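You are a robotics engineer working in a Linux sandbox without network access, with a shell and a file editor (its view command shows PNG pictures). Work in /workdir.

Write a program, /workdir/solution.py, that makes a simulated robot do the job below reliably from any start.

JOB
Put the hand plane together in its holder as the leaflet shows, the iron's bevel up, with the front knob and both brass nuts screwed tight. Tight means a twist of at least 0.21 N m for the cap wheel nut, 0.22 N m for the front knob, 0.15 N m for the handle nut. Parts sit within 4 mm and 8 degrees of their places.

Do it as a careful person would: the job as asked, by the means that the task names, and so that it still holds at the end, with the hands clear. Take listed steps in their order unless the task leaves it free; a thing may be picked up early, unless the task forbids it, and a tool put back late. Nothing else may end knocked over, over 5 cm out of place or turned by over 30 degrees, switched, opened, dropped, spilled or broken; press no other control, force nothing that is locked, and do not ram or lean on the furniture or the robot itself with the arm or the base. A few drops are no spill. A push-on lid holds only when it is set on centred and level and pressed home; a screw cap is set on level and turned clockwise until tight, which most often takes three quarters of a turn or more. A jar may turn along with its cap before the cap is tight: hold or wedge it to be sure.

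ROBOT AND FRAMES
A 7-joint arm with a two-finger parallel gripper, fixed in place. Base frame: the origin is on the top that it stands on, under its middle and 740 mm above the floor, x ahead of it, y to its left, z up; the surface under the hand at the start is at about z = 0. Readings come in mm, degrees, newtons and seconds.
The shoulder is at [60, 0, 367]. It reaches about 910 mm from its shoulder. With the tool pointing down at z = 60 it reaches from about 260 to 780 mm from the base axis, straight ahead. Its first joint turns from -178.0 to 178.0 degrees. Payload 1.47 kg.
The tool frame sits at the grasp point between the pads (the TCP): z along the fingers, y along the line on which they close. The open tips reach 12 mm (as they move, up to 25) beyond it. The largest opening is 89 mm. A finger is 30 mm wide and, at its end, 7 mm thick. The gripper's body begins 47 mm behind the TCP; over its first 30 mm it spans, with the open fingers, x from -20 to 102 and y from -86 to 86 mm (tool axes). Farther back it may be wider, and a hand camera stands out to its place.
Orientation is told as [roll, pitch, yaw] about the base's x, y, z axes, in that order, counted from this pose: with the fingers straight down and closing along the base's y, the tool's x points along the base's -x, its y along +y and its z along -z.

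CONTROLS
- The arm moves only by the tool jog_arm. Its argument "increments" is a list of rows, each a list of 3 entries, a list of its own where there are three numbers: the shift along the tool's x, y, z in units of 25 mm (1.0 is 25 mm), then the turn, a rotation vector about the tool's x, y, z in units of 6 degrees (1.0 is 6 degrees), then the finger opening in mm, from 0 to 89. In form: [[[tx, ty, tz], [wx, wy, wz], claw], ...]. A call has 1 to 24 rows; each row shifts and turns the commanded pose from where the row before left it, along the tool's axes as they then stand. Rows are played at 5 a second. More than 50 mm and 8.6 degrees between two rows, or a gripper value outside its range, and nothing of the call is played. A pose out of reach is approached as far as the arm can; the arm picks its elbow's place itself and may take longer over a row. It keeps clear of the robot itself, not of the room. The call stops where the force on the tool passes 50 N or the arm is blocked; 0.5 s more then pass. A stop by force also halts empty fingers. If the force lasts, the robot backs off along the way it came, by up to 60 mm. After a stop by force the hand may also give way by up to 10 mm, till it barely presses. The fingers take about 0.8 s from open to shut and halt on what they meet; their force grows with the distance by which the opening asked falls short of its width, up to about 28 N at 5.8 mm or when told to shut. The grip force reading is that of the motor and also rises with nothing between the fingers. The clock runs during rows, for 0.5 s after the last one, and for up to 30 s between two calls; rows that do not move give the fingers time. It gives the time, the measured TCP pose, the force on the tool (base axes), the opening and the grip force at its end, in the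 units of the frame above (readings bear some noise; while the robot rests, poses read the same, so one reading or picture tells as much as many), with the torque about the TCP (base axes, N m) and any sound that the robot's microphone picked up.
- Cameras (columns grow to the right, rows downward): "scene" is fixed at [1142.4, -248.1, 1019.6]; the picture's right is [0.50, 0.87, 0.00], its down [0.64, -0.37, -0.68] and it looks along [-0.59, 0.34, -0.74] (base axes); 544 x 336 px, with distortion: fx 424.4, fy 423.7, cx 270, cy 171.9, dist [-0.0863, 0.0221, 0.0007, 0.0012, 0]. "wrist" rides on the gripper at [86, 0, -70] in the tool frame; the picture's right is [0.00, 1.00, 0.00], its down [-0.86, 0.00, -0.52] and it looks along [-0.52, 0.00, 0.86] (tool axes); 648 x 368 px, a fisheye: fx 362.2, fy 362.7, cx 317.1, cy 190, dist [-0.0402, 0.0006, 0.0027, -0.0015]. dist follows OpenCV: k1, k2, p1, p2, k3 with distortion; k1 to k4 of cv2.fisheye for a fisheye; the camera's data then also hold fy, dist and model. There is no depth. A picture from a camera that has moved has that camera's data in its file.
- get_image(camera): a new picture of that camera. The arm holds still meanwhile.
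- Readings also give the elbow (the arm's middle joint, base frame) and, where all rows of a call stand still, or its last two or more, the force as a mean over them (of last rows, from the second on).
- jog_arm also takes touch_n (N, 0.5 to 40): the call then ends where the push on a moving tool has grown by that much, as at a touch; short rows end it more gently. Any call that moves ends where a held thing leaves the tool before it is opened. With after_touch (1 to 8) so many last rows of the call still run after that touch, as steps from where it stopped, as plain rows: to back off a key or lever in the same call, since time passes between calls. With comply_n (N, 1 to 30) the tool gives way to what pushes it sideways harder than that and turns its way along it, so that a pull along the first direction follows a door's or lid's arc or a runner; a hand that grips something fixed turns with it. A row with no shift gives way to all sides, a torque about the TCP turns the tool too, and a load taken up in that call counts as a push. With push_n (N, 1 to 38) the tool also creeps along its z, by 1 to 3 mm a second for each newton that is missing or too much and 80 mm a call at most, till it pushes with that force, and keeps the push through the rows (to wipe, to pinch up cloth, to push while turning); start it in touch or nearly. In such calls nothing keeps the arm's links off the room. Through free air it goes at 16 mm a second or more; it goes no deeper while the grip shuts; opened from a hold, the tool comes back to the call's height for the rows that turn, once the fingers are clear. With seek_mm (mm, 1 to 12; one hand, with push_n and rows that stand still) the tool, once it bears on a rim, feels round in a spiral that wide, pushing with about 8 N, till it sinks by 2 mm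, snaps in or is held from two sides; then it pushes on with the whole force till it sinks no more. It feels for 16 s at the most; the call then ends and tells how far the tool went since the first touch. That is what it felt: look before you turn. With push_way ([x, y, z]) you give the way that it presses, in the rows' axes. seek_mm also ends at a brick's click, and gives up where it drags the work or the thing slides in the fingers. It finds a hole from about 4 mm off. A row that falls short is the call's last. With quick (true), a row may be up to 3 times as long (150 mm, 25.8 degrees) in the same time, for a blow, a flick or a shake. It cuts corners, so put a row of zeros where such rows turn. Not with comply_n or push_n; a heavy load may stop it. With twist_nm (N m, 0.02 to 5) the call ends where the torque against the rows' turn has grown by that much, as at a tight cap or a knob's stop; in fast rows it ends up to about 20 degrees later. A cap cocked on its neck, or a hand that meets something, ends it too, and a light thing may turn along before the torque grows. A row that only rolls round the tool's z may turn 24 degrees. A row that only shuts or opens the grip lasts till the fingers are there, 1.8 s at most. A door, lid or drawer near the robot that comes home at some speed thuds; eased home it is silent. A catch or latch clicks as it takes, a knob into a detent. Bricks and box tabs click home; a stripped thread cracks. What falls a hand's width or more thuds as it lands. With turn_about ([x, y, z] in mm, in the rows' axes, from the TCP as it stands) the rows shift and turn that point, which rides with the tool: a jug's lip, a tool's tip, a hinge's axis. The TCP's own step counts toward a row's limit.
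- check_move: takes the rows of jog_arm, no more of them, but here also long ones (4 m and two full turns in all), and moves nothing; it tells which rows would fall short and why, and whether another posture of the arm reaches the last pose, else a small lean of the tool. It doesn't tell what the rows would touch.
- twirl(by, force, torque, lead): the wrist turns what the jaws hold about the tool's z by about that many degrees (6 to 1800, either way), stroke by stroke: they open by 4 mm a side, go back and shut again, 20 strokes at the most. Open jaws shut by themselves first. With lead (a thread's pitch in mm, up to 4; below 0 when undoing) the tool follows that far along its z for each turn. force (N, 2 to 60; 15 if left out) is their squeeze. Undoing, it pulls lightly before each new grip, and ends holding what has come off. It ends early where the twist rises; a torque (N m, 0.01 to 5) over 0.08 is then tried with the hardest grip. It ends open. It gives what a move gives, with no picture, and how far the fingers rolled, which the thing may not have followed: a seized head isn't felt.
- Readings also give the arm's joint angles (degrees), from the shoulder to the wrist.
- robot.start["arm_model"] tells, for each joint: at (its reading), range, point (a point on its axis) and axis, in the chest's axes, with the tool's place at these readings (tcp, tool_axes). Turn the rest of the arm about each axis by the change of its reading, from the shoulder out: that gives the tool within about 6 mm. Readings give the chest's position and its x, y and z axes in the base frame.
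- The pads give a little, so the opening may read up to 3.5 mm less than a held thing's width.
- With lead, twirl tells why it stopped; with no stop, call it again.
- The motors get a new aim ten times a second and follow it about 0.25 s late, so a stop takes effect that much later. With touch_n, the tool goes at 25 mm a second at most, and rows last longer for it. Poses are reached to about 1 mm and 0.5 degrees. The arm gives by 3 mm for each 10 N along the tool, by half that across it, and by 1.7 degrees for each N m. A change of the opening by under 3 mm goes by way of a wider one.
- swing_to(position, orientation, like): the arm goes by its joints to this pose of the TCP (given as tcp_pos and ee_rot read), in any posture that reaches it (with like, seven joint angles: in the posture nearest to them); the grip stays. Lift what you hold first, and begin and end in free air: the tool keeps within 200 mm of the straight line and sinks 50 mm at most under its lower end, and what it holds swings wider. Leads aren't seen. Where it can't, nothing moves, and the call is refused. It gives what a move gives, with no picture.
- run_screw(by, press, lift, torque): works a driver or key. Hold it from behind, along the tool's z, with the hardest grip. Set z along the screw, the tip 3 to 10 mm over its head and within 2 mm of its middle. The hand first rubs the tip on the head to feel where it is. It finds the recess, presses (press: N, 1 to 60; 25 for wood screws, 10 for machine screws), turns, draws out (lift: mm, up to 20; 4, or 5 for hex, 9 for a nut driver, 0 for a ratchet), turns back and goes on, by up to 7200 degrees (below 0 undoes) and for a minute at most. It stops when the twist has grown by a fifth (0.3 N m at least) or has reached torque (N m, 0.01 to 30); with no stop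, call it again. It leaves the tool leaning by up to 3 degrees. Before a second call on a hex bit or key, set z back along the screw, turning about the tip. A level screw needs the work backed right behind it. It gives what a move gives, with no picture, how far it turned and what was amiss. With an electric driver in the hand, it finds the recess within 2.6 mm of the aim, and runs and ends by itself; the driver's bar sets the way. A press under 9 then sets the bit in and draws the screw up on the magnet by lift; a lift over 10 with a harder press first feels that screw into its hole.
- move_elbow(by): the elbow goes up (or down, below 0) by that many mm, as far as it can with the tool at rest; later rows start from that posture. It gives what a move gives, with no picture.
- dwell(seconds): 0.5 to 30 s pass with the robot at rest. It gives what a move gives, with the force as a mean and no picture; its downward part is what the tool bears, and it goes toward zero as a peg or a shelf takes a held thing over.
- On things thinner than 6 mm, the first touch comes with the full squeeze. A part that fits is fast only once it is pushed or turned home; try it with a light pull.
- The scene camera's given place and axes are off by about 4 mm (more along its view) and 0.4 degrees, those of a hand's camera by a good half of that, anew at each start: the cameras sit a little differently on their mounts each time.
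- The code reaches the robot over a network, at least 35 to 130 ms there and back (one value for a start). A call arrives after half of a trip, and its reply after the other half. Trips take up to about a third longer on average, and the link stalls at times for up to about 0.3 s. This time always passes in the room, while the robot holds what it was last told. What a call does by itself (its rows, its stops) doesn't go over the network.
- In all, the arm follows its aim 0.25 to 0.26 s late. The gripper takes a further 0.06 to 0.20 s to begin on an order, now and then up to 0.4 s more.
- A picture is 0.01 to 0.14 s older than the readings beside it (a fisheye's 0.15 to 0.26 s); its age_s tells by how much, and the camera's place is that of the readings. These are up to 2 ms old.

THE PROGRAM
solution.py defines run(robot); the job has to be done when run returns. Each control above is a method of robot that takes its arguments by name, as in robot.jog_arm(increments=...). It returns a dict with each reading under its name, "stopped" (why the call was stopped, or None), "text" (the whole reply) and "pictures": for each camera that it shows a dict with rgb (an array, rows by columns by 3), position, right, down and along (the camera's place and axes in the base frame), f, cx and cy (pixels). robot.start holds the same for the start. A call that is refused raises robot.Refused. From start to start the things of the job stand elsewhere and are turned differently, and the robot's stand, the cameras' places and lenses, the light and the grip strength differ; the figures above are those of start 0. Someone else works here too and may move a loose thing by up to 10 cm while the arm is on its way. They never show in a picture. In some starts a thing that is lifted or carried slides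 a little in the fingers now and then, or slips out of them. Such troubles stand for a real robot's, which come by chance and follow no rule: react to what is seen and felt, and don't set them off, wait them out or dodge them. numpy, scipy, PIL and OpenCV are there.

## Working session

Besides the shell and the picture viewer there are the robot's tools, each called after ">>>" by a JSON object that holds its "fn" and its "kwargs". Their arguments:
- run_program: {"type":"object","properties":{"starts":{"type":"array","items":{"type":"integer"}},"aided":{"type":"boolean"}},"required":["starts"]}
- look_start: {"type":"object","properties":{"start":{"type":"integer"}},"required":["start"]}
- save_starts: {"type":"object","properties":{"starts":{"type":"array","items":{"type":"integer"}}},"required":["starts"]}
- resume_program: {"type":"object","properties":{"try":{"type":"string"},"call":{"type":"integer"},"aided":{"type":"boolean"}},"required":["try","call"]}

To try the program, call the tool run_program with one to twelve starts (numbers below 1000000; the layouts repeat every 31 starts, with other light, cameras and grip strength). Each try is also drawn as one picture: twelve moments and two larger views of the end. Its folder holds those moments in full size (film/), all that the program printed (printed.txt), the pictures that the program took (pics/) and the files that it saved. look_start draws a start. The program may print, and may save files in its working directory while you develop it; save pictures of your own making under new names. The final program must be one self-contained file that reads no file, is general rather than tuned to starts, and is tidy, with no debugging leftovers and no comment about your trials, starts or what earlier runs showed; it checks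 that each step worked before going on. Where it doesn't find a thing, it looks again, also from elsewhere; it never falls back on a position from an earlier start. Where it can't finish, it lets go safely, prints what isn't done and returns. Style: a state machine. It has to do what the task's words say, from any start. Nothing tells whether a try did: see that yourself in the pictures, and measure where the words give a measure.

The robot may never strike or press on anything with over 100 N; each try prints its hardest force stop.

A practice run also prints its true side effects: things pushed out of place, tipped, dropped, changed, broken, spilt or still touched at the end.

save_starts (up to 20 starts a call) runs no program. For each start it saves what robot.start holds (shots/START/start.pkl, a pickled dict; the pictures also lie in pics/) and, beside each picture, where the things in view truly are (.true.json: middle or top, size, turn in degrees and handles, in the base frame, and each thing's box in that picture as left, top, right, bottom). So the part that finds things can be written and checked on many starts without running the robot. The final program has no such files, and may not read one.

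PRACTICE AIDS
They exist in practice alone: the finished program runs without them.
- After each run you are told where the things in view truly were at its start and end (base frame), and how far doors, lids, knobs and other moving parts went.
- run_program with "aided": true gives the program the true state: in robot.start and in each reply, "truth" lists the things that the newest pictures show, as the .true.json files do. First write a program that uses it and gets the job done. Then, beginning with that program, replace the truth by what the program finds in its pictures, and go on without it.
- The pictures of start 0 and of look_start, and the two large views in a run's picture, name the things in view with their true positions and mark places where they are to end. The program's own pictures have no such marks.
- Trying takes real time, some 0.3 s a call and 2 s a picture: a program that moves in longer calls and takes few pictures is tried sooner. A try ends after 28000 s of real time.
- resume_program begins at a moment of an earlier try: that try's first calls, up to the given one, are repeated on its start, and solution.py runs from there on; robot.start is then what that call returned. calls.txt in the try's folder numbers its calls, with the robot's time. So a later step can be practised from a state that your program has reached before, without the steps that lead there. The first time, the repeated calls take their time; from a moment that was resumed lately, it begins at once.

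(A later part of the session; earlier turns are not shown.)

>>> {"fn": "run_program", "kwargs": {"starts": [0,4,18,23], "aided": true}}

```text
start 0: the program ran to its end; ended at 633 s after 536 calls; force stops 0; side effects: lp cap is still touched; picture: runs/019_start0/film.png
truly, at the start (base frame, mm): depth adjuster middle [305.0, 146.0, 10.0], turned 123.0 degrees; plane iron middle [171.0, 269.0, 16.0], turned 17.0 degrees; lever cap middle [225.0, 397.0, 10.0], turned 16.0 degrees; mouth lever middle [678.0, 380.0, 10.0], turned -108.0 degrees; plane handle middle [574.0, 255.0, 50.0], turned 17.0 degrees; cap wheel nut middle [456.0, 242.0, 14.0], turned -107.0 degrees; front knob middle [669.0, 253.0, 27.0], turned -23.0 degrees; handle nut middle [720.0, 257.0, 8.0], turned 0.0 degrees; plane body middle [450.0, 350.0, 67.0], turned 0.0 degrees; leaflet middle [347.0, 551.0, 133.0], turned -1.0 degrees; iron rest middle [172.0, 269.0, 7.0], turned 17.0 degrees
truly, at the end (base frame, mm): depth adjuster middle [479.0, 350.0, 22.0], turned 0.0 degrees; plane iron middle [437.0, 350.0, 26.0], turned 0.0 degrees; lever cap middle [433.0, 348.0, 65.0], turned 0.0 degrees; mouth lever middle [678.0, 380.0, 10.0], turned -108.0 degrees; plane handle middle [574.0, 255.0, 50.0], turned 17.0 degrees; cap wheel nut middle [456.0, 242.0, 14.0], turned -107.0 degrees; front knob middle [669.0, 253.0, 27.0], turned -23.0 degrees; handle nut middle [720.0, 257.0, 8.0], turned 0.0 degrees; plane body middle [450.0, 350.0, 67.0], turned 0.0 degrees; leaflet middle [347.0, 551.0, 133.0], turned -1.0 degrees; iron rest middle [172.0, 269.0, 7.0], turned 17.0 degrees
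 #486 stopped stopped in row 3: the force on the tool changed by
   lowered [-0.18 -0.53 27.64] [-0.7, 0.5, -2.2]
      truth-held [ 1.9  0.1 -2.8] yaw -1 tilt 1/12
   in hand [ 0.04 -0.21 -0.11  0.04 -0.3   0.01] 0.56 24.10
    #490 stopped stopped in row 3: the force on the tool changed by
   lowered [ 1.18  0.13 27.74] [-0.1, 0.1, -2.6]
    #491 stopped stopped in row 2: the force on the tool changed by
   lowered [ 0.88  0.63 27.54] [-0.3, 0.4, -1.7]
      truth-held [ 1.4  0.5 -2.6] yaw -0 tilt 1/12
   in hand [ 0.04 -0.19 -0.14  0.03 -0.32  0.04] 0.56 24.10
    #501 stopped stopped in row 3: the force on the tool changed by
   lowered [ 0.13  0.37 27.24] [0.3, 0.9, -1.4]
    #502 stopped stopped in row 3: the force on the tool changed by
   lowered [ 0.33  0.37 27.14] [-0.1, 1.3, -2.4]
      truth-held [ 1.3  0.2 -3.1] yaw -1 tilt 2/12
   in hand [-0.08 -0.02  0.18 -0.01  0.32  0.01] 0.57 24.10
    #507 stopped stopped in row 12: the force on the tool changed b
   lowered [ 0.58  0.53 10.74] [1.3, -0.1, -0.6]
    #508 stopped stopped in row 6: the force on the tool changed by
   lowered [0.58 0.23 2.94] [1.7, 0.2, -1.6]
    #509 stopped stopped in row 3: the force on the tool changed by
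   lowered [0.68 0.63 2.94] [0.6, -1.1, -1.2]
      truth-held [ 1.7  0.7 -3. ] yaw -0 tilt 1/12
   in hand [ 0.02 -0.16 -0.28  0.03  0.04  0.02] 0.56 24.10
    #517 stopped stopped in row 16: the force on the tool changed b
   lowered [-0.07  0.58  2.64] [-0.4, 1.2, -1.9]
    #518 stopped stopped in row 3: the force on the tool changed by
   lowered [0.03 0.58 2.44] [0.8, 0.1, -1.9]
      truth-held [ 1.9  0.2 -2.7] yaw 0 tilt 1/12
   in hand [ 0.12 -0.08 -0.35  0.02 -0.71  0.  ] 0.56 24.10
    #528 stopped stopped in row 3: the force on the tool changed by
   lowered [ 0.58 -0.47 27.34] [-0.4, 0.0, -1.8]
    #529 stopped stopped in row 2: the force on the tool changed by
   lowered [ 0.88 -0.27 27.34] [-0.5, -0.7, -1.5]
      truth-held [ 1.4  0.8 -2.4] yaw 0 tilt 1/12
   in hand [-0.1  -0.06  0.17  0.01  0.5  -0.01] 0.63 24.10
    #533 stopped stopped in row 4: the force on the tool changed by
   lowered [-1.28  0.18 27.24] [0.5, -0.2, -1.6]
    #534 stopped stopped in row 2: the force on the tool changed by
   lowered [-1.38  0.48 26.84] [-1.9, -0.1, -0.8]
      truth-held [ 2.2  0.4 -3. ] yaw 0 tilt 1/12
   in hand [-0.05 -0.11  0.08  0.01  0.26  0.01] 0.62 24.10
   TROUBLE it does not go into its seat
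END calls 536 t 633.4 pictures 84 cpu 18
FITTED 2 troubles 3

start 4: the program ran to its end; ended at 544 s after 424 calls; force stops 0; side effects: lp cap is still touched; picture: runs/019_start4/film.png
truly, at the start (base frame, mm): depth adjuster middle [379.0, 215.0, 10.0], turned 168.0 degrees; plane iron middle [171.0, 206.0, 16.0], turned -35.0 degrees; lever cap middle [165.0, 523.0, 10.0], turned -28.0 degrees; mouth lever middle [266.0, 298.0, 10.0], turned 74.0 degrees; plane handle middle [699.0, 371.0, 50.0], turned -32.0 degrees; cap wheel nut middle [512.0, 280.0, 14.0], turned 5.0 degrees; front knob middle [516.0, 204.0, 27.0], turned 105.0 degrees; handle nut middle [703.0, 313.0, 8.0], turned 95.0 degrees; iron rest middle [172.0, 205.0, 7.0], turned -35.0 degrees; plane body middle [450.0, 400.0, 67.0], turned 0.0 degrees; leaflet middle [467.0, 580.0, 133.0], turned -1.0 degrees
truly, at the end (base frame, mm): depth adjuster middle [479.0, 399.0, 22.0], turned 0.0 degrees; plane iron middle [437.0, 399.0, 26.0], turned 0.0 degrees; lever cap middle [434.0, 398.0, 65.0], turned 0.0 degrees; mouth lever middle [266.0, 298.0, 10.0], turned 74.0 degrees; plane handle middle [699.0, 371.0, 50.0], turned -32.0 degrees; cap wheel nut middle [512.0, 280.0, 14.0], turned 5.0 degrees; front knob middle [516.0, 204.0, 27.0], turned 105.0 degrees; handle nut middle [703.0, 313.0, 8.0], turned 95.0 degrees; plane body middle [450.0, 399.0, 67.0], turned 0.0 degrees; leaflet middle [467.0, 580.0, 133.0], turned -1.0 degrees; iron rest middle [172.0, 205.0, 7.0], turned -35.0 degrees
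   #371 stopped stopped in row 3: the force on the tool changed by
   lowered [-0.46  0.19 28.43] [0.3, 0.1, -1.5]
    #372 stopped stopped in row 3: the force on the tool changed by
   lowered [-1.06 -0.81 27.83] [-0.2, 0.3, -1.2]
      truth-held [ 2.6  0.3 -2.9] yaw -0 tilt 2/12
   in hand [-0.07 -0.01  0.16 -0.01  0.36  0.04] 0.65 24.20
    #378 stopped stopped in row 4: the force on the tool changed by
   lowered [-0.6   0.24 27.73] [0.2, -0.1, -1.3]
    #379 stopped stopped in row 3: the force on the tool changed by
   lowered [-0.5   0.24 27.83] [0.2, 0.1, -1.4]
      truth-held [ 2.6  0.8 -2.9] yaw -0 tilt 2/12
   in hand [-0.07  0.04  0.2  -0.01  0.5   0.01] 0.63 24.20
    #386 stopped stopped in row 4: the force on the tool changed by
   lowered [-0.85  1.49 27.53] [0.7, 0.7, -2.5]
    #387 stopped stopped in row 3: the force on the tool changed by
   lowered [-0.75  1.79 27.43] [0.2, -0.4, -1.7]
      truth-held [ 2.4  0.8 -2.5] yaw 0 tilt 2/12
   in hand [ 0.1  -0.28 -0.28  0.04 -0.69  0.06] 0.51 24.20
    #397 stopped stopped in row 16: the force on the tool changed b
   lowered [0.1  0.24 3.03] [0.0, -0.2, -1.6]
    #398 stopped stopped in row 4: the force on the tool changed by
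   lowered [ 1.   -0.15  3.33] [0.0, 0.0, -1.8]
      truth-held [ 2.5  0.3 -2.5] yaw 0 tilt 1/12
   in hand [ 0.05 -0.12 -0.16  0.02 -0.41  0.05] 0.56 24.20
    #403 stopped stopped in row 17: the force on the tool changed b
   lowered [-0.64 -0.    3.03] [1.0, 0.6, -1.3]
    #404 stopped stopped in row 3: the force on the tool changed by
   lowered [-0.64 -0.1   3.03] [0.5, 2.5, -1.9]
      truth-held [ 2.4  0.6 -3.1] yaw 0 tilt 1/12
   in hand [ 0.36  0.07 -1.03  0.01 -2.61 -0.01] 0.49 24.20
    #410 stopped stopped in row 6: the force on the tool changed by
   lowered [-0.74 -0.4  24.95] [0.2, 2.5, -0.8]
    #411 stopped stopped in row 3: the force on the tool changed by
   lowered [-0.64 -0.6  24.85] [0.6, 0.3, 0.4]
      truth-held [ 1.9  0.6 -2. ] yaw 0 tilt 1/12
   in hand [-0.43 -0.06  1.33  0.01  3.2   0.04] 0.71 24.20
    #421 stopped stopped in row 3: the force on the tool changed by
   lowered [-0.34 -0.09 28.36] [0.2, -0.6, -1.9]
    #422 stopped stopped in row 3: the force on the tool changed by
   lowered [-0.34 -0.69 28.06] [-0.1, -0.2, -1.6]
      truth-held [ 1.9  0.4 -3.1] yaw -0 tilt 2/12
   in hand [-0.11 -0.    0.24 -0.01  0.62  0.03] 0.69 24.20
   TROUBLE it does not go into its seat
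END calls 424 t 544.0 pictures 69 cpu 22
FITTED 2 troubles 3

start 18: the program ran to its end; ended at 647 s after 541 calls; force stops 0; side effects: lp cap is still touched; picture: runs/019_start18/film.png
truly, at the start (base frame, mm): depth adjuster middle [467.0, 88.0, 10.0], turned -106.0 degrees; plane iron middle [263.0, 162.0, 16.0], turned -1.0 degrees; lever cap middle [183.0, 390.0, 10.0], turned -28.0 degrees; mouth lever middle [333.0, 232.0, 10.0], turned -115.0 degrees; plane handle middle [448.0, 235.0, 50.0], turned -156.0 degrees; cap wheel nut middle [525.0, 256.0, 14.0], turned -3.0 degrees; front knob middle [611.0, 237.0, 27.0], turned 21.0 degrees; handle nut middle [667.0, 263.0, 8.0], turned 43.0 degrees; iron rest middle [264.0, 162.0, 7.0], turned -1.0 degrees
truly, at the end (base frame, mm): depth adjuster middle [528.0, 350.0, 22.0], turned 0.0 degrees; plane iron middle [485.0, 350.0, 25.0], turned 0.0 degrees; lever cap middle [482.0, 348.0, 64.0], turned 0.0 degrees; mouth lever middle [333.0, 232.0, 10.0], turned -115.0 degrees; plane handle middle [448.0, 235.0, 50.0], turned -156.0 degrees; cap wheel nut middle [525.0, 256.0, 14.0], turned -3.0 degrees; front knob middle [611.0, 237.0, 27.0], turned 21.0 degrees; handle nut middle [667.0, 263.0, 8.0], turned 43.0 degrees; plane body middle [500.0, 350.0, 67.0], turned 0.0 degrees; leaflet middle [571.0, 536.0, 133.0], turned -9.0 degrees; iron rest middle [264.0, 162.0, 7.0], turned -1.0 degrees
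90
    #494 stopped stopped in row 4: the force on the tool changed by
   lowered [ 0.79  0.1  27.61] [0.2, 0.5, -0.9]
    #495 stopped stopped in row 2: the force on the tool changed by
   lowered [ 0.59  0.1  27.61] [0.1, 0.0, -1.8]
      truth-held [ 1.2  0.4 -2.7] yaw 0 tilt 1/12
   in hand [-0.25  0.06  0.72 -0.03  1.36  0.01] 0.69 23.90
    #505 stopped stopped in row 4: the force on the tool changed by
   lowered [-0.22  0.64 28.38] [0.3, 0.2, -2.0]
    #506 stopped stopped in row 2: the force on the tool changed by
   lowered [ 0.08  0.84 28.38] [-0.2, -0.5, 0.4]
      truth-held [ 1.2  0.2 -3.4] yaw -0 tilt 2/12
   in hand [ 0.19 -0.24 -0.49  0.03 -1.17  0.03] 0.54 23.90
    #510 stopped stopped in row 4: the force on the tool changed by
   lowered [-0.28 -0.27 26.34] [-0.8, -1.0, -0.1]
    #511 stopped stopped in row 3: the force on the tool changed by
   lowered [-0.38 -0.97 25.94] [-0.1, -0.2, -2.2]
      truth-held [ 1.2  0.5 -2.9] yaw 0 tilt 1/12
   in hand [ 0.02 -0.18 -0.06  0.03 -0.22 -0.01] 0.55 23.90
    #516 stopped stopped in row 13: the force on the tool changed b
   lowered [0.06 0.19 9.24] [1.9, -0.7, -2.6]
    #517 stopped stopped in row 6: the force on the tool changed by
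   lowered [0.36 0.09 2.64] [1.4, -0.3, -1.3]
    #518 stopped stopped in row 3: the force on the tool changed by
   lowered [0.36 0.39 2.54] [-0.1, -0.1, -1.3]
      truth-held [ 1.3  0.5 -2.7] yaw 0 tilt 1/12
   in hand [-0.05 -0.07 -0.01  0.02  0.61 -0.02] 0.60 23.90
    #525 stopped stopped in row 16: the force on the tool changed b
   lowered [0.52 0.24 2.64] [0.5, 0.2, -2.3]
    #526 stopped stopped in row 3: the force on the tool changed by
   lowered [0.62 0.34 2.64] [-0.8, -0.3, -2.0]
      truth-held [ 1.1  0.3 -2.6] yaw 0 tilt 1/12
   in hand [-0.02  0.01 -0.08 -0.01  0.21  0.02] 0.54 23.90
    #531 stopped stopped in row 4: the force on the tool changed by
   lowered [ 0.06  0.09 26.54] [-1.7, -0.1, -0.7]
    #532 stopped stopped in row 2: the force on the tool changed by
   lowered [ 0.16 -0.01 26.64] [-1.9, 0.4, -0.7]
      truth-held [ 1.3  0.2 -2.8] yaw 0 tilt 0/12
   in hand [-0.32 -0.03  0.62 -0.02  1.55  0.06] 0.67 23.90
    #539 stopped stopped in row 3: the force on the tool changed by
   lowered [-0.48 -0.25 28.64] [-0.2, 0.1, -1.2]
      truth-held [ 1.2 -0.1 -2.7] yaw -0 tilt 2/12
   in hand [ 0.04  0.01 -0.02 -0.02 -0.08  0.02] 0.66 23.90
   TROUBLE it does not go into its seat
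END calls 541 t 647.3 pictures 83 cpu 20
FITTED 2 troubles 3

start 23: the program ran to its end; ended at 749 s after 613 calls; force stops 0; side effects: lp lever is still touched; picture: runs/019_start23/film.png
truly, at the start (base frame, mm): depth adjuster middle [450.0, 241.0, 10.0], turned -87.0 degrees; plane iron middle [699.0, 303.0, 16.0], turned -138.0 degrees; lever cap middle [782.0, 124.0, 10.0], turned -132.0 degrees; mouth lever middle [458.0, -236.0, 10.0], turned -105.0 degrees; plane handle middle [381.0, -328.0, 50.0], turned 121.0 degrees; cap wheel nut middle [547.0, 160.0, 14.0], turned -5.0 degrees; front knob middle [346.0, 74.0, 27.0], turned -21.0 degrees; handle nut middle [335.0, -70.0, 8.0], turned 123.0 degrees; plane body middle [566.0, 0.0, 67.0], turned -135.0 degrees; leaflet middle [756.0, -108.0, 133.0], turned -132.0 degrees
truly, at the end (base frame, mm): plane iron middle [576.0, 10.0, 25.0], turned -135.0 degrees; lever cap middle [580.0, 14.0, 37.0], turned -135.0 degrees; mouth lever middle [649.0, 80.0, 47.0], turned -135.0 degrees; plane handle middle [381.0, -328.0, 50.0], turned 121.0 degrees; cap wheel nut middle [588.0, 22.0, 59.0], turned -6.0 degrees; front knob middle [346.0, 74.0, 27.0], turned -21.0 degrees; handle nut middle [335.0, -70.0, 8.0], turned 123.0 degrees; plane body middle [565.0, 0.0, 67.0], turned -135.0 degrees; leaflet middle [756.0, -108.0, 133.0], turned -132.0 degrees; iron rest middle [698.0, 302.0, 7.0], turned -138.0 degrees
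8, 0.1]
    #567 stopped stopped in row 3: the force on the tool changed by
   lowered [-0.1  -0.07 16.28] [-0.3, -0.6, 0.7]
      truth-held [-0.1 -1.2 -0.2] yaw 0 tilt 4/0
   in hand [ 0.11 -0.01  0.1   0.   -0.28  0.02] 0.67 22.00
    #571 stopped stopped in row 4: the force on the tool changed by
   lowered [-0.04  0.5  16.18] [0.1, 0.0, 0.3]
    #572 stopped stopped in row 3: the force on the tool changed by
   lowered [ 0.32  0.29 15.78] [-0.5, -0.1, -0.1]
      truth-held [-0.4 -1.2  0.2] yaw 0 tilt 4/0
   in hand [ 0.1  -0.02  0.09  0.   -0.29  0.02] 0.70 22.00
    #576 stopped stopped in row 4: the force on the tool changed by
   lowered [-0.32  0.29 15.78] [0.1, -0.6, 0.2]
    #577 stopped stopped in row 9: the force on the tool changed by
   lowered [-0.46  0.86  1.78] [0.6, -0.8, 0.6]
    #578 stopped stopped in row 3: the force on the tool changed by
   lowered [-0.25  0.93  1.78] [0.8, -0.5, 0.8]
      truth-held [-0.8 -0.5  0.2] yaw 0 tilt 4/0
   in hand [ 0.18  0.01  0.19  0.   -0.51  0.03] 0.77 22.00
    #584 stopped stopped in row 11: the force on the tool changed b
   lowered [-0.82  0.71  1.98] [0.3, 0.8, 0.3]
    #585 stopped stopped in row 3: the force on the tool changed by
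   lowered [-0.82  0.43  1.88] [0.0, 0.7, 0.4]
      truth-held [-0.2 -0.7  0.1] yaw 0 tilt 4/0
   in hand [ 0.15  0.    0.15  0.   -0.46  0.02] 0.80 22.00
    #592 stopped stopped in row 4: the force on the tool changed by
   lowered [-0.05  0.57 15.68] [0.6, 1.3, -0.5]
    #593 stopped stopped in row 2: the force on the tool changed by
   lowered [ 0.02  0.64 15.68] [-0.5, -0.3, -0.3]
      truth-held [-0.4 -0.4  0.3] yaw 0 tilt 4/0
   in hand [ 0.27 -0.01  0.26  0.   -0.63  0.02] 0.72 22.00
    #599 stopped stopped in row 5: the force on the tool changed by
   lowered [-0.25  0.57 16.18] [-0.7, 0.8, 0.8]
    #600 stopped stopped in row 3: the force on the tool changed by
   lowered [-0.53  0.57 16.18] [0.1, 0.1, 0.9]
      truth-held [-0.3 -0.3 -0.2] yaw 0 tilt 4/0
   in hand [ 0.02  0.01  0.02  0.   -0.19  0.01] 0.70 22.00
    #610 stopped stopped in row 5: the force on the tool changed by
   lowered [-0.46  0.42 15.88] [-0.3, -0.2, -0.1]
    #611 stopped stopped in row 3: the force on the tool changed by
   lowered [ 0.39  0.42 16.08] [0.1, -0.1, 0.2]
      truth-held [-1.  -0.3 -0.1] yaw -0 tilt 4/0
   in hand [ 0.07  0.02  0.05  0.   -0.24 -0.01] 0.73 22.00
   TROUBLE it does not go into its seat
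END calls 613 t 749.1 pictures 97 cpu 19
FITTED 4 troubles 3
```

```bash
cd /workdir; ls dev runs; wc -l dev/m*.py
```

```text
dev:
ba.py
base0.py
build.py
cal005.pkl
cam.py
e1.py
e2.py
e3.py
e4.py
fit1.py
lib.py
m1_geom.py
m2_parts.py
m3_vision.py
m4_plan.py
m5_arm.py
m6_job.py
m9_debug.py
sh.py
shape.py
t2.py
t3.py
t5.py
t6.py
t_plan.py
truth.py
x1.py

runs:
002_start1
004_start0
005_start0
006_start0
007_start1
008_start2
009_start2
010_start2
011_start2
012_start2
013_start2
014_start2
015_start2
016_start2
017_start2
018_start2
019_start0
019_start18
019_start23
019_start4
  118 dev/m1_geom.py
  159 dev/m2_parts.py
  361 dev/m3_vision.py
  216 dev/m4_plan.py
   82 dev/m5_arm.py
  363 dev/m6_job.py
  105 dev/m9_debug.py
 1404 total
```

```bash
cd /workdir/dev; cat m1_geom.py m2_parts.py
```

```text
"""Assembles the hand plane in its holder, step by step as the leaflet shows.

Lengths are in mm, angles in degrees, poses are 4 x 4 matrices. The frames of the
plane and of its parts have x towards the plane's rear and z up, with z = 0 on the
surface that the thing stands on.
"""
import itertools

import cv2
import numpy as np
from scipy.spatial import ConvexHull
from scipy.spatial.transform import Rotation


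class Trouble(Exception):
    """A step did not work out."""


# ---------------------------------------------------------------- geometry

def frame(xyz=(0, 0, 0), yaw=0.0, pitch=0.0, roll=0.0):
    (cy, cp, cr), (sy, sp, sr) = (f(np.radians([yaw, pitch, roll])) for f in (np.cos, np.sin))
    return np.array([[cy * cp, cy * sp * sr - sy * cr, cy * sp * cr + sy * sr, xyz[0]],
                     [sy * cp, sy * sp * sr + cy * cr, sy * sp * cr - cy * sr, xyz[1]],
                     [-sp, cp * sr, cp * cr, xyz[2]],
                     [0, 0, 0, 1.0]])


def twist(six):
    """The pose of a shift and a rotation vector."""
    pose = frame(six[:3])
    pose[:3, :3] = cv2.Rodrigues(np.radians(np.asarray(six[3:6], float)))[0]
    return pose


def untwist(pose):
    return np.r_[pose[:3, 3], Rotation.from_matrix(pose[:3, :3]).as_rotvec(degrees=True)]


def inv(pose):
    return np.linalg.inv(pose)


def apply(pose, points):
    return np.asarray(points, float) @ pose[:3, :3].T + pose[:3, 3]


def moved_to(pose, xyz):
    out = pose.copy()
    out[:3, 3] = xyz
    return out


def raised(pose, dz):
    return frame((0, 0, dz)) @ pose


def wrap(angle):
    return (angle + 180.0) % 360.0 - 180.0


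def heading(pose):
    return np.degrees(np.arctan2(pose[1, 0], pose[0, 0]))


def tilt_of(pose):
    return np.degrees(np.arccos(np.clip(pose[2, 2], -1, 1)))


def norm(v):
    return np.linalg.norm(v, axis=-1)


DOWN = np.diag([-1.0, 1.0, -1.0, 1.0])


def split_turn(tool):
    """A tool's orientation as a lean (a level rotation vector) and a yaw."""
    upright = tool @ DOWN
    axis = np.cross([0, 0, 1.0], upright[:3, 2])
    lean = axis / max(norm(axis), 1e-9) * tilt_of(upright)
    return lean, heading(twist(np.r_[0, 0, 0, -lean]) @ upright)


def tool_pose(xyz, yaw, lean=(0, 0, 0)):
    return twist(np.r_[xyz, lean]) @ frame(yaw=yaw) @ DOWN


def box_points(low, high, step=12.0):
    """Points on the surface of a box."""
    axes = [np.linspace(a, b, max(2, int(np.ceil((b - a) / step)) + 1)) for a, b in zip(low, high)]
    grid = np.stack(np.meshgrid(*axes), -1).reshape(-1, 3)
    return grid[(np.isclose(grid, low) | np.isclose(grid, high)).any(1)]


def box_distance(points, low, high):
    low, high = np.asarray(low, float), np.asarray(high, float)
    out = np.abs(points - (low + high) / 2) - (high - low) / 2
    return norm(np.maximum(out, 0)) + np.minimum(out.max(-1), 0)


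def post_distance(points, xy, radius, top):
    out = np.stack([norm(points[:, :2] - xy) - radius, points[:, 2] - top], -1)
    return norm(np.maximum(out, 0)) + np.minimum(out.max(-1), 0)


def robust_fit(misfit, x, spread, weights, scales):
    """Gauss-Newton steps from `x` that discount misfits beyond each scale and draw `x` to zero."""
    pull = 1 / spread ** 2
    for scale in scales:
        error = misfit(x)
        jacobian = np.stack([(misfit(x + 0.01 * e) - error) / 0.01 for e in np.eye(len(x))], 1)
        w = (weights / (1 + (error / scale) ** 2)) ** 2
        x = x - np.linalg.solve(jacobian.T @ (w[:, None] * jacobian) + np.diag(pull),
                                jacobian.T @ (w * error) + pull * x)
    return x


# ---------------------------------------------------------------- the things

def ring(centre, radius, axis=2, n=32):
    a = np.linspace(0, 2 * np.pi, n, endpoint=False)
    flat = np.c_[radius * np.cos(a), radius * np.sin(a), np.zeros(n)]
    return np.roll(flat, axis + 1, axis=1) + centre


def lathe(profile, x=0.0):
    return np.vstack([ring((x, 0, z), r) for r, z in profile])


def prism(outline, half_width):
    return np.array([(x, y, z) for x, z in outline for y in (-half_width, half_width)], float)


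def block(low, high):
    return np.array(list(itertools.product(*zip(low, high))), float)


def oval(front, rear, half_width, z, power=3.0):
    """A level section between an ellipse and a rectangle."""
    unit = ring((0, 0, 0), 1.0)[:, :2]
    unit = np.sign(unit) * np.abs(unit) ** (2 / power)
    return np.c_[(front + rear) / 2 + unit[:, 0] * (rear - front) / 2, unit[:, 1] * half_width,
                 np.full(len(unit), z)]


def loft(sections):
    return [np.vstack([oval(*a), oval(*b)]) for a, b in zip(sections, sections[1:])]


class Grasp:
    """A way to hold a part: where the middle of the fingertips goes, and how the hand stands."""

    def __init__(self, tips, width, yaw=0.0, lean=0.0, cost=0.0, roll=0.0):
        self.tips, self.width, self.yaw, self.lean, self.cost = tips, width, yaw, lean, cost
        self.opening = min(width + 15, 89)
        self.tool = (frame(tips, yaw, lean, roll) @ DOWN @ frame((0, 0, -tip_reach(width))))


def tip_reach(opening):
    """How far the fingertips reach beyond the TCP."""
    return float(np.interp(opening, [0, 20, 35, 50, 70, 89], [24.8, 25.2, 24.5, 23.0, 19.0, 12.4]))


class Part:
    """A loose part: convex pieces, marks (rims), its seat in the plane's frame and the height
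    over the seat at which it first meets the plane. It is fitted with one of `grasps`; where
    none is in reach, one of `fetches` brings it to a better place."""

    def __init__(self, name, pieces, marks, seat, entry, grasps, fetches, torque=None):
        self.name, self.pieces, self.marks, self.seat, self.entry = name, pieces, marks, seat, entry
        self.grasps, self.fetches, self.torque = grasps, fetches, torque
        self.round = torque is not None
        points = np.vstack(pieces)
        self.low, self.high = points.min(0), points.max(0)
        self.middle = (self.low + self.high) / 2
        self.radius = norm(points[:, :2]).max()
        self.cloud = box_points(self.low, self.high)

    def distance(self, pose, points):
        if self.round and tilt_of(pose) < 10:
            return post_distance(points, pose[:2, 3], self.radius, pose[2, 3] + self.high[2])
        return box_distance(apply(inv(pose), points), self.low, self.high)


def leaning(centre, width, yaws, depth, floor, leans=range(-60, 61, 10), cost=0.0):
    """Grasps whose tips go `depth` past `centre` along the fingers, but not under `floor`."""
    out = []
    for yaw, lean in itertools.product(yaws, leans):
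        tips = apply(frame(centre, yaw, lean), (0, 0, -depth))
        tips[2] = max(tips[2], floor + 15 * abs(np.sin(np.radians(lean))))
        out.append(Grasp(tips, width, yaw, lean, cost + abs(lean) / 20))
    return out


def on_bed(hole_x, lift):
    """The seat of a part that lies `lift` above the bed with its hole over the cap stud."""
    return frame((CAP_STUD, 0, BED_Z), pitch=-BED_SLOPE) @ frame(
        (lift * np.tan(np.radians(BED_SLOPE)) - hole_x, 0, lift))


BED_SLOPE, BED_Z = 12.0, 18.9
FRONT_PIN, FRONT_STUD, CAP_STUD, POCKET, REAR_PIN, ROD = -126.0, -105.0, -32.0, 2.0, 80.0, 106.0
ROD_TOP, BOSS_Z, REST_HEIGHT = 127.0, 18.0, 14.0
SCREWS = np.array([(-105, -40.7, 14.2), (-105, 40.7, 14.2), (105, -40.7, 14.2), (105, 40.7, 14.2),
                   (-155.9, 0, 14.2), (155.9, 0, 14.2)])
THREAD_LENGTH, THREAD_PITCH = 6.1, 1.0
ALL_ROUND = range(0, 360, 30)

ADJUSTER = Part(
    "depth adjuster",
    [lathe([(6.8, 0), (6.8, 11)], -26.4), lathe([(2, 11), (2, 20.5)], -26.4),
     np.vstack([ring((x, 0, 9), 2.5, 0) for x in (-21, 15.2)]),
     np.vstack([ring((x, 0, 9), 9, 0) for x in (15.2, 33)])],
    [ring((-26.4, 0, 11), 6.8)], frame((POCKET + 26.4, 0, 12)), 15,
    [Grasp((23, 0, 5.0), 18, 0, -14), Grasp((23, 0, 5.8), 18, 180, 18, cost=1)],
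    leaning((24, 0, 9), 18, (0, 180), 7, 1.0, range(-30, 31, 10))
    + leaning((-26.4, 0, 8), 14, (0, 180), 7, 1.0, range(-30, 31, 10), cost=2)
    + leaning((0, 0, 8), 67, (90, 270), 7, 1.0, range(-30, 31, 10), cost=2.5))
IRON = Part(
    "plane iron",
    [prism([(-53, 0), (53, 0), (53, 4.8), (-46.5, 4.8)], 25.5)],
    [ring((-18.5, 0, 4.8), 4.25), ring((16.3, 0, 4.8), 3.75)], on_bed(-18.5, 0), 32,
    [Grasp((48, 0, -0.8), 51, 0, 0), Grasp((48, 0, -0.8), 51, 0, 8, cost=0.5)],
    [Grasp((x, 0, 0.7 + 15 * abs(np.sin(np.radians(lean)))), 51, yaw, lean, abs(lean) / 20 + abs(x) / 30)
     for x in (-20, 0, 20, 35) for yaw in (0, 180) for lean in range(-40, 41, 10)]
    + [Grasp((x, 0, 0.7 - 25.5 * np.sin(np.radians(abs(roll)))), 51, yaw, 0, 3 + abs(roll) / 5 + abs(x) / 30, roll)
       for x in (-35, -20, 0, 20, 35) for yaw in (0, 180) for roll in (-12, -8, 8, 12)])
CAP = Part(
    "lever cap",
    [prism([(-35.5, 0), (10, 0), (11.5, 9), (-21.5, 16)], 22),
     prism([(5, 11), (10, 19), (21, 23), (33, 21.5), (35.5, 17.5), (33, 12), (28, 10), (7, 10)], 12)],
    [apply(frame((-11.5, 0, 13.8), pitch=BED_SLOPE), ring((0, 0, 0), 4.0))], on_bed(-14.4, 4.8), 27,
    [Grasp((25, 0, 10.5), 24, 0, 6), Grasp((25, 0, 11.5), 24, 180, 8, cost=1)],
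    leaning((-10, 0, 8), 44, (0, 180), 8, 1.0, range(-40, 41, 10)))
WHEEL_NUT = Part(
    "cap wheel nut",
    [lathe([(7, 0), (7, 16)]), lathe([(14.5, 16), (14.5, 28)])],
    [ring((0, 0, 28), 3.15), ring((0, 0, 28), 14.3)], frame((CAP_STUD, 0, 38.7)), 11,
    [Grasp((0, 0, 18.5), 29, yaw) for yaw in ALL_ROUND],
    leaning((0, 0, 22), 29, ALL_ROUND, 10, 1.0, range(-50, 51, 10)), torque=0.21)
LEVER = Part(
    "mouth lever",
    [block((-24, -11, 0), (24, 11, 3)), block((-24, -11, 0), (-19, 11, 20))],
    [ring((-9.3, 0, 3), 2.9), ring((11.7, 0, 3), 3.8)], frame((FRONT_STUD - 11.7, 0, BOSS_Z)), 17,
    [Grasp((-14, 0, 1.3), 22, 180), Grasp((-14, 0, 1.3), 22, 0, cost=0.5)],
    leaning((-21, 0, 12), 22, (0, 180), 10, 1.0, range(-50, 51, 10))
    + leaning((-21.5, 0, 14), 5, (90, 270), 8, 4.5, range(-50, 51, 10), cost=0.5))
KNOB = Part(
    "front knob",
    [lathe([(13, 0), (13, 3), (10, 12)]),
     lathe([(10, 12), (10.5, 17), (16.5, 28), (19, 36), (18, 43), (15, 49), (5, 53)])],
    [ring((0, 0, 53), 5.0)], frame((FRONT_STUD, 0, BOSS_Z + 3)), 14,
    [Grasp((0, 0, 25), 38, yaw) for yaw in ALL_ROUND],
    leaning((0, 0, 37), 38, ALL_ROUND, 12, 1.0, range(-50, 51, 10)), torque=0.22)
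HANDLE = Part(
    "plane handle",
    loft([(-34, 33.5, 12, 0, 5), (-34, 33.5, 12, 9, 5), (-31, 30, 11, 13, 4), (-14, 25, 11, 19, 3),
          (-13, 23.5, 10.5, 30, 3), (-16, 19, 10.5, 55, 3), (-22, 12, 11.7, 78, 3), (-23, 16, 12, 88, 3),
          (-22.5, 33, 11.7, 96, 3), (-20, 32, 9.5, 100, 3)]),
    [ring((0, 0, 100), 3.2)], frame((ROD, 0, BOSS_Z)), 109,
    [Grasp((-3, 0, 66), 24, 0), Grasp((-3, 0, 66), 24, 180, cost=0.5)],
    leaning((-4, 0, 80), 24, (0, 180), 14, 1.0, range(-70, 71, 10))
    + leaning((-3, 0, 68), 35, (90, 270), 10, 1.0, (-70, -60, -50, -40, 40, 50, 60, 70), cost=2))
HANDLE_NUT = Part(
    "handle nut",
    [lathe([(10.5, 0), (10.5, 15)])],
    [ring((0, 0, 15), 3.0), ring((0, 0, 15), 10.3)], frame((ROD, 0, BOSS_Z + 100)), 9,
    [Grasp((0, 0, 3.5), 21, yaw) for yaw in ALL_ROUND],
    leaning((0, 0, 8), 21, ALL_ROUND, 7, 1.0, range(-50, 51, 10)), torque=0.15)
PARTS = [ADJUSTER, IRON, CAP, WHEEL_NUT, LEVER, KNOB, HANDLE, HANDLE_NUT]

LEAFLET_WIDTH, LEAFLET_DEPTH, LEAFLET_HEIGHT, LEAFLET_LEAN = 420.0, 193.0, 265.0, 27.0
BACK_WALL, SIDE_WALLS, BENCH_FRONT = 320.0, 630.0, -490.0
SHOULDER = np.array([60.0, 0.0, 367.0])
```

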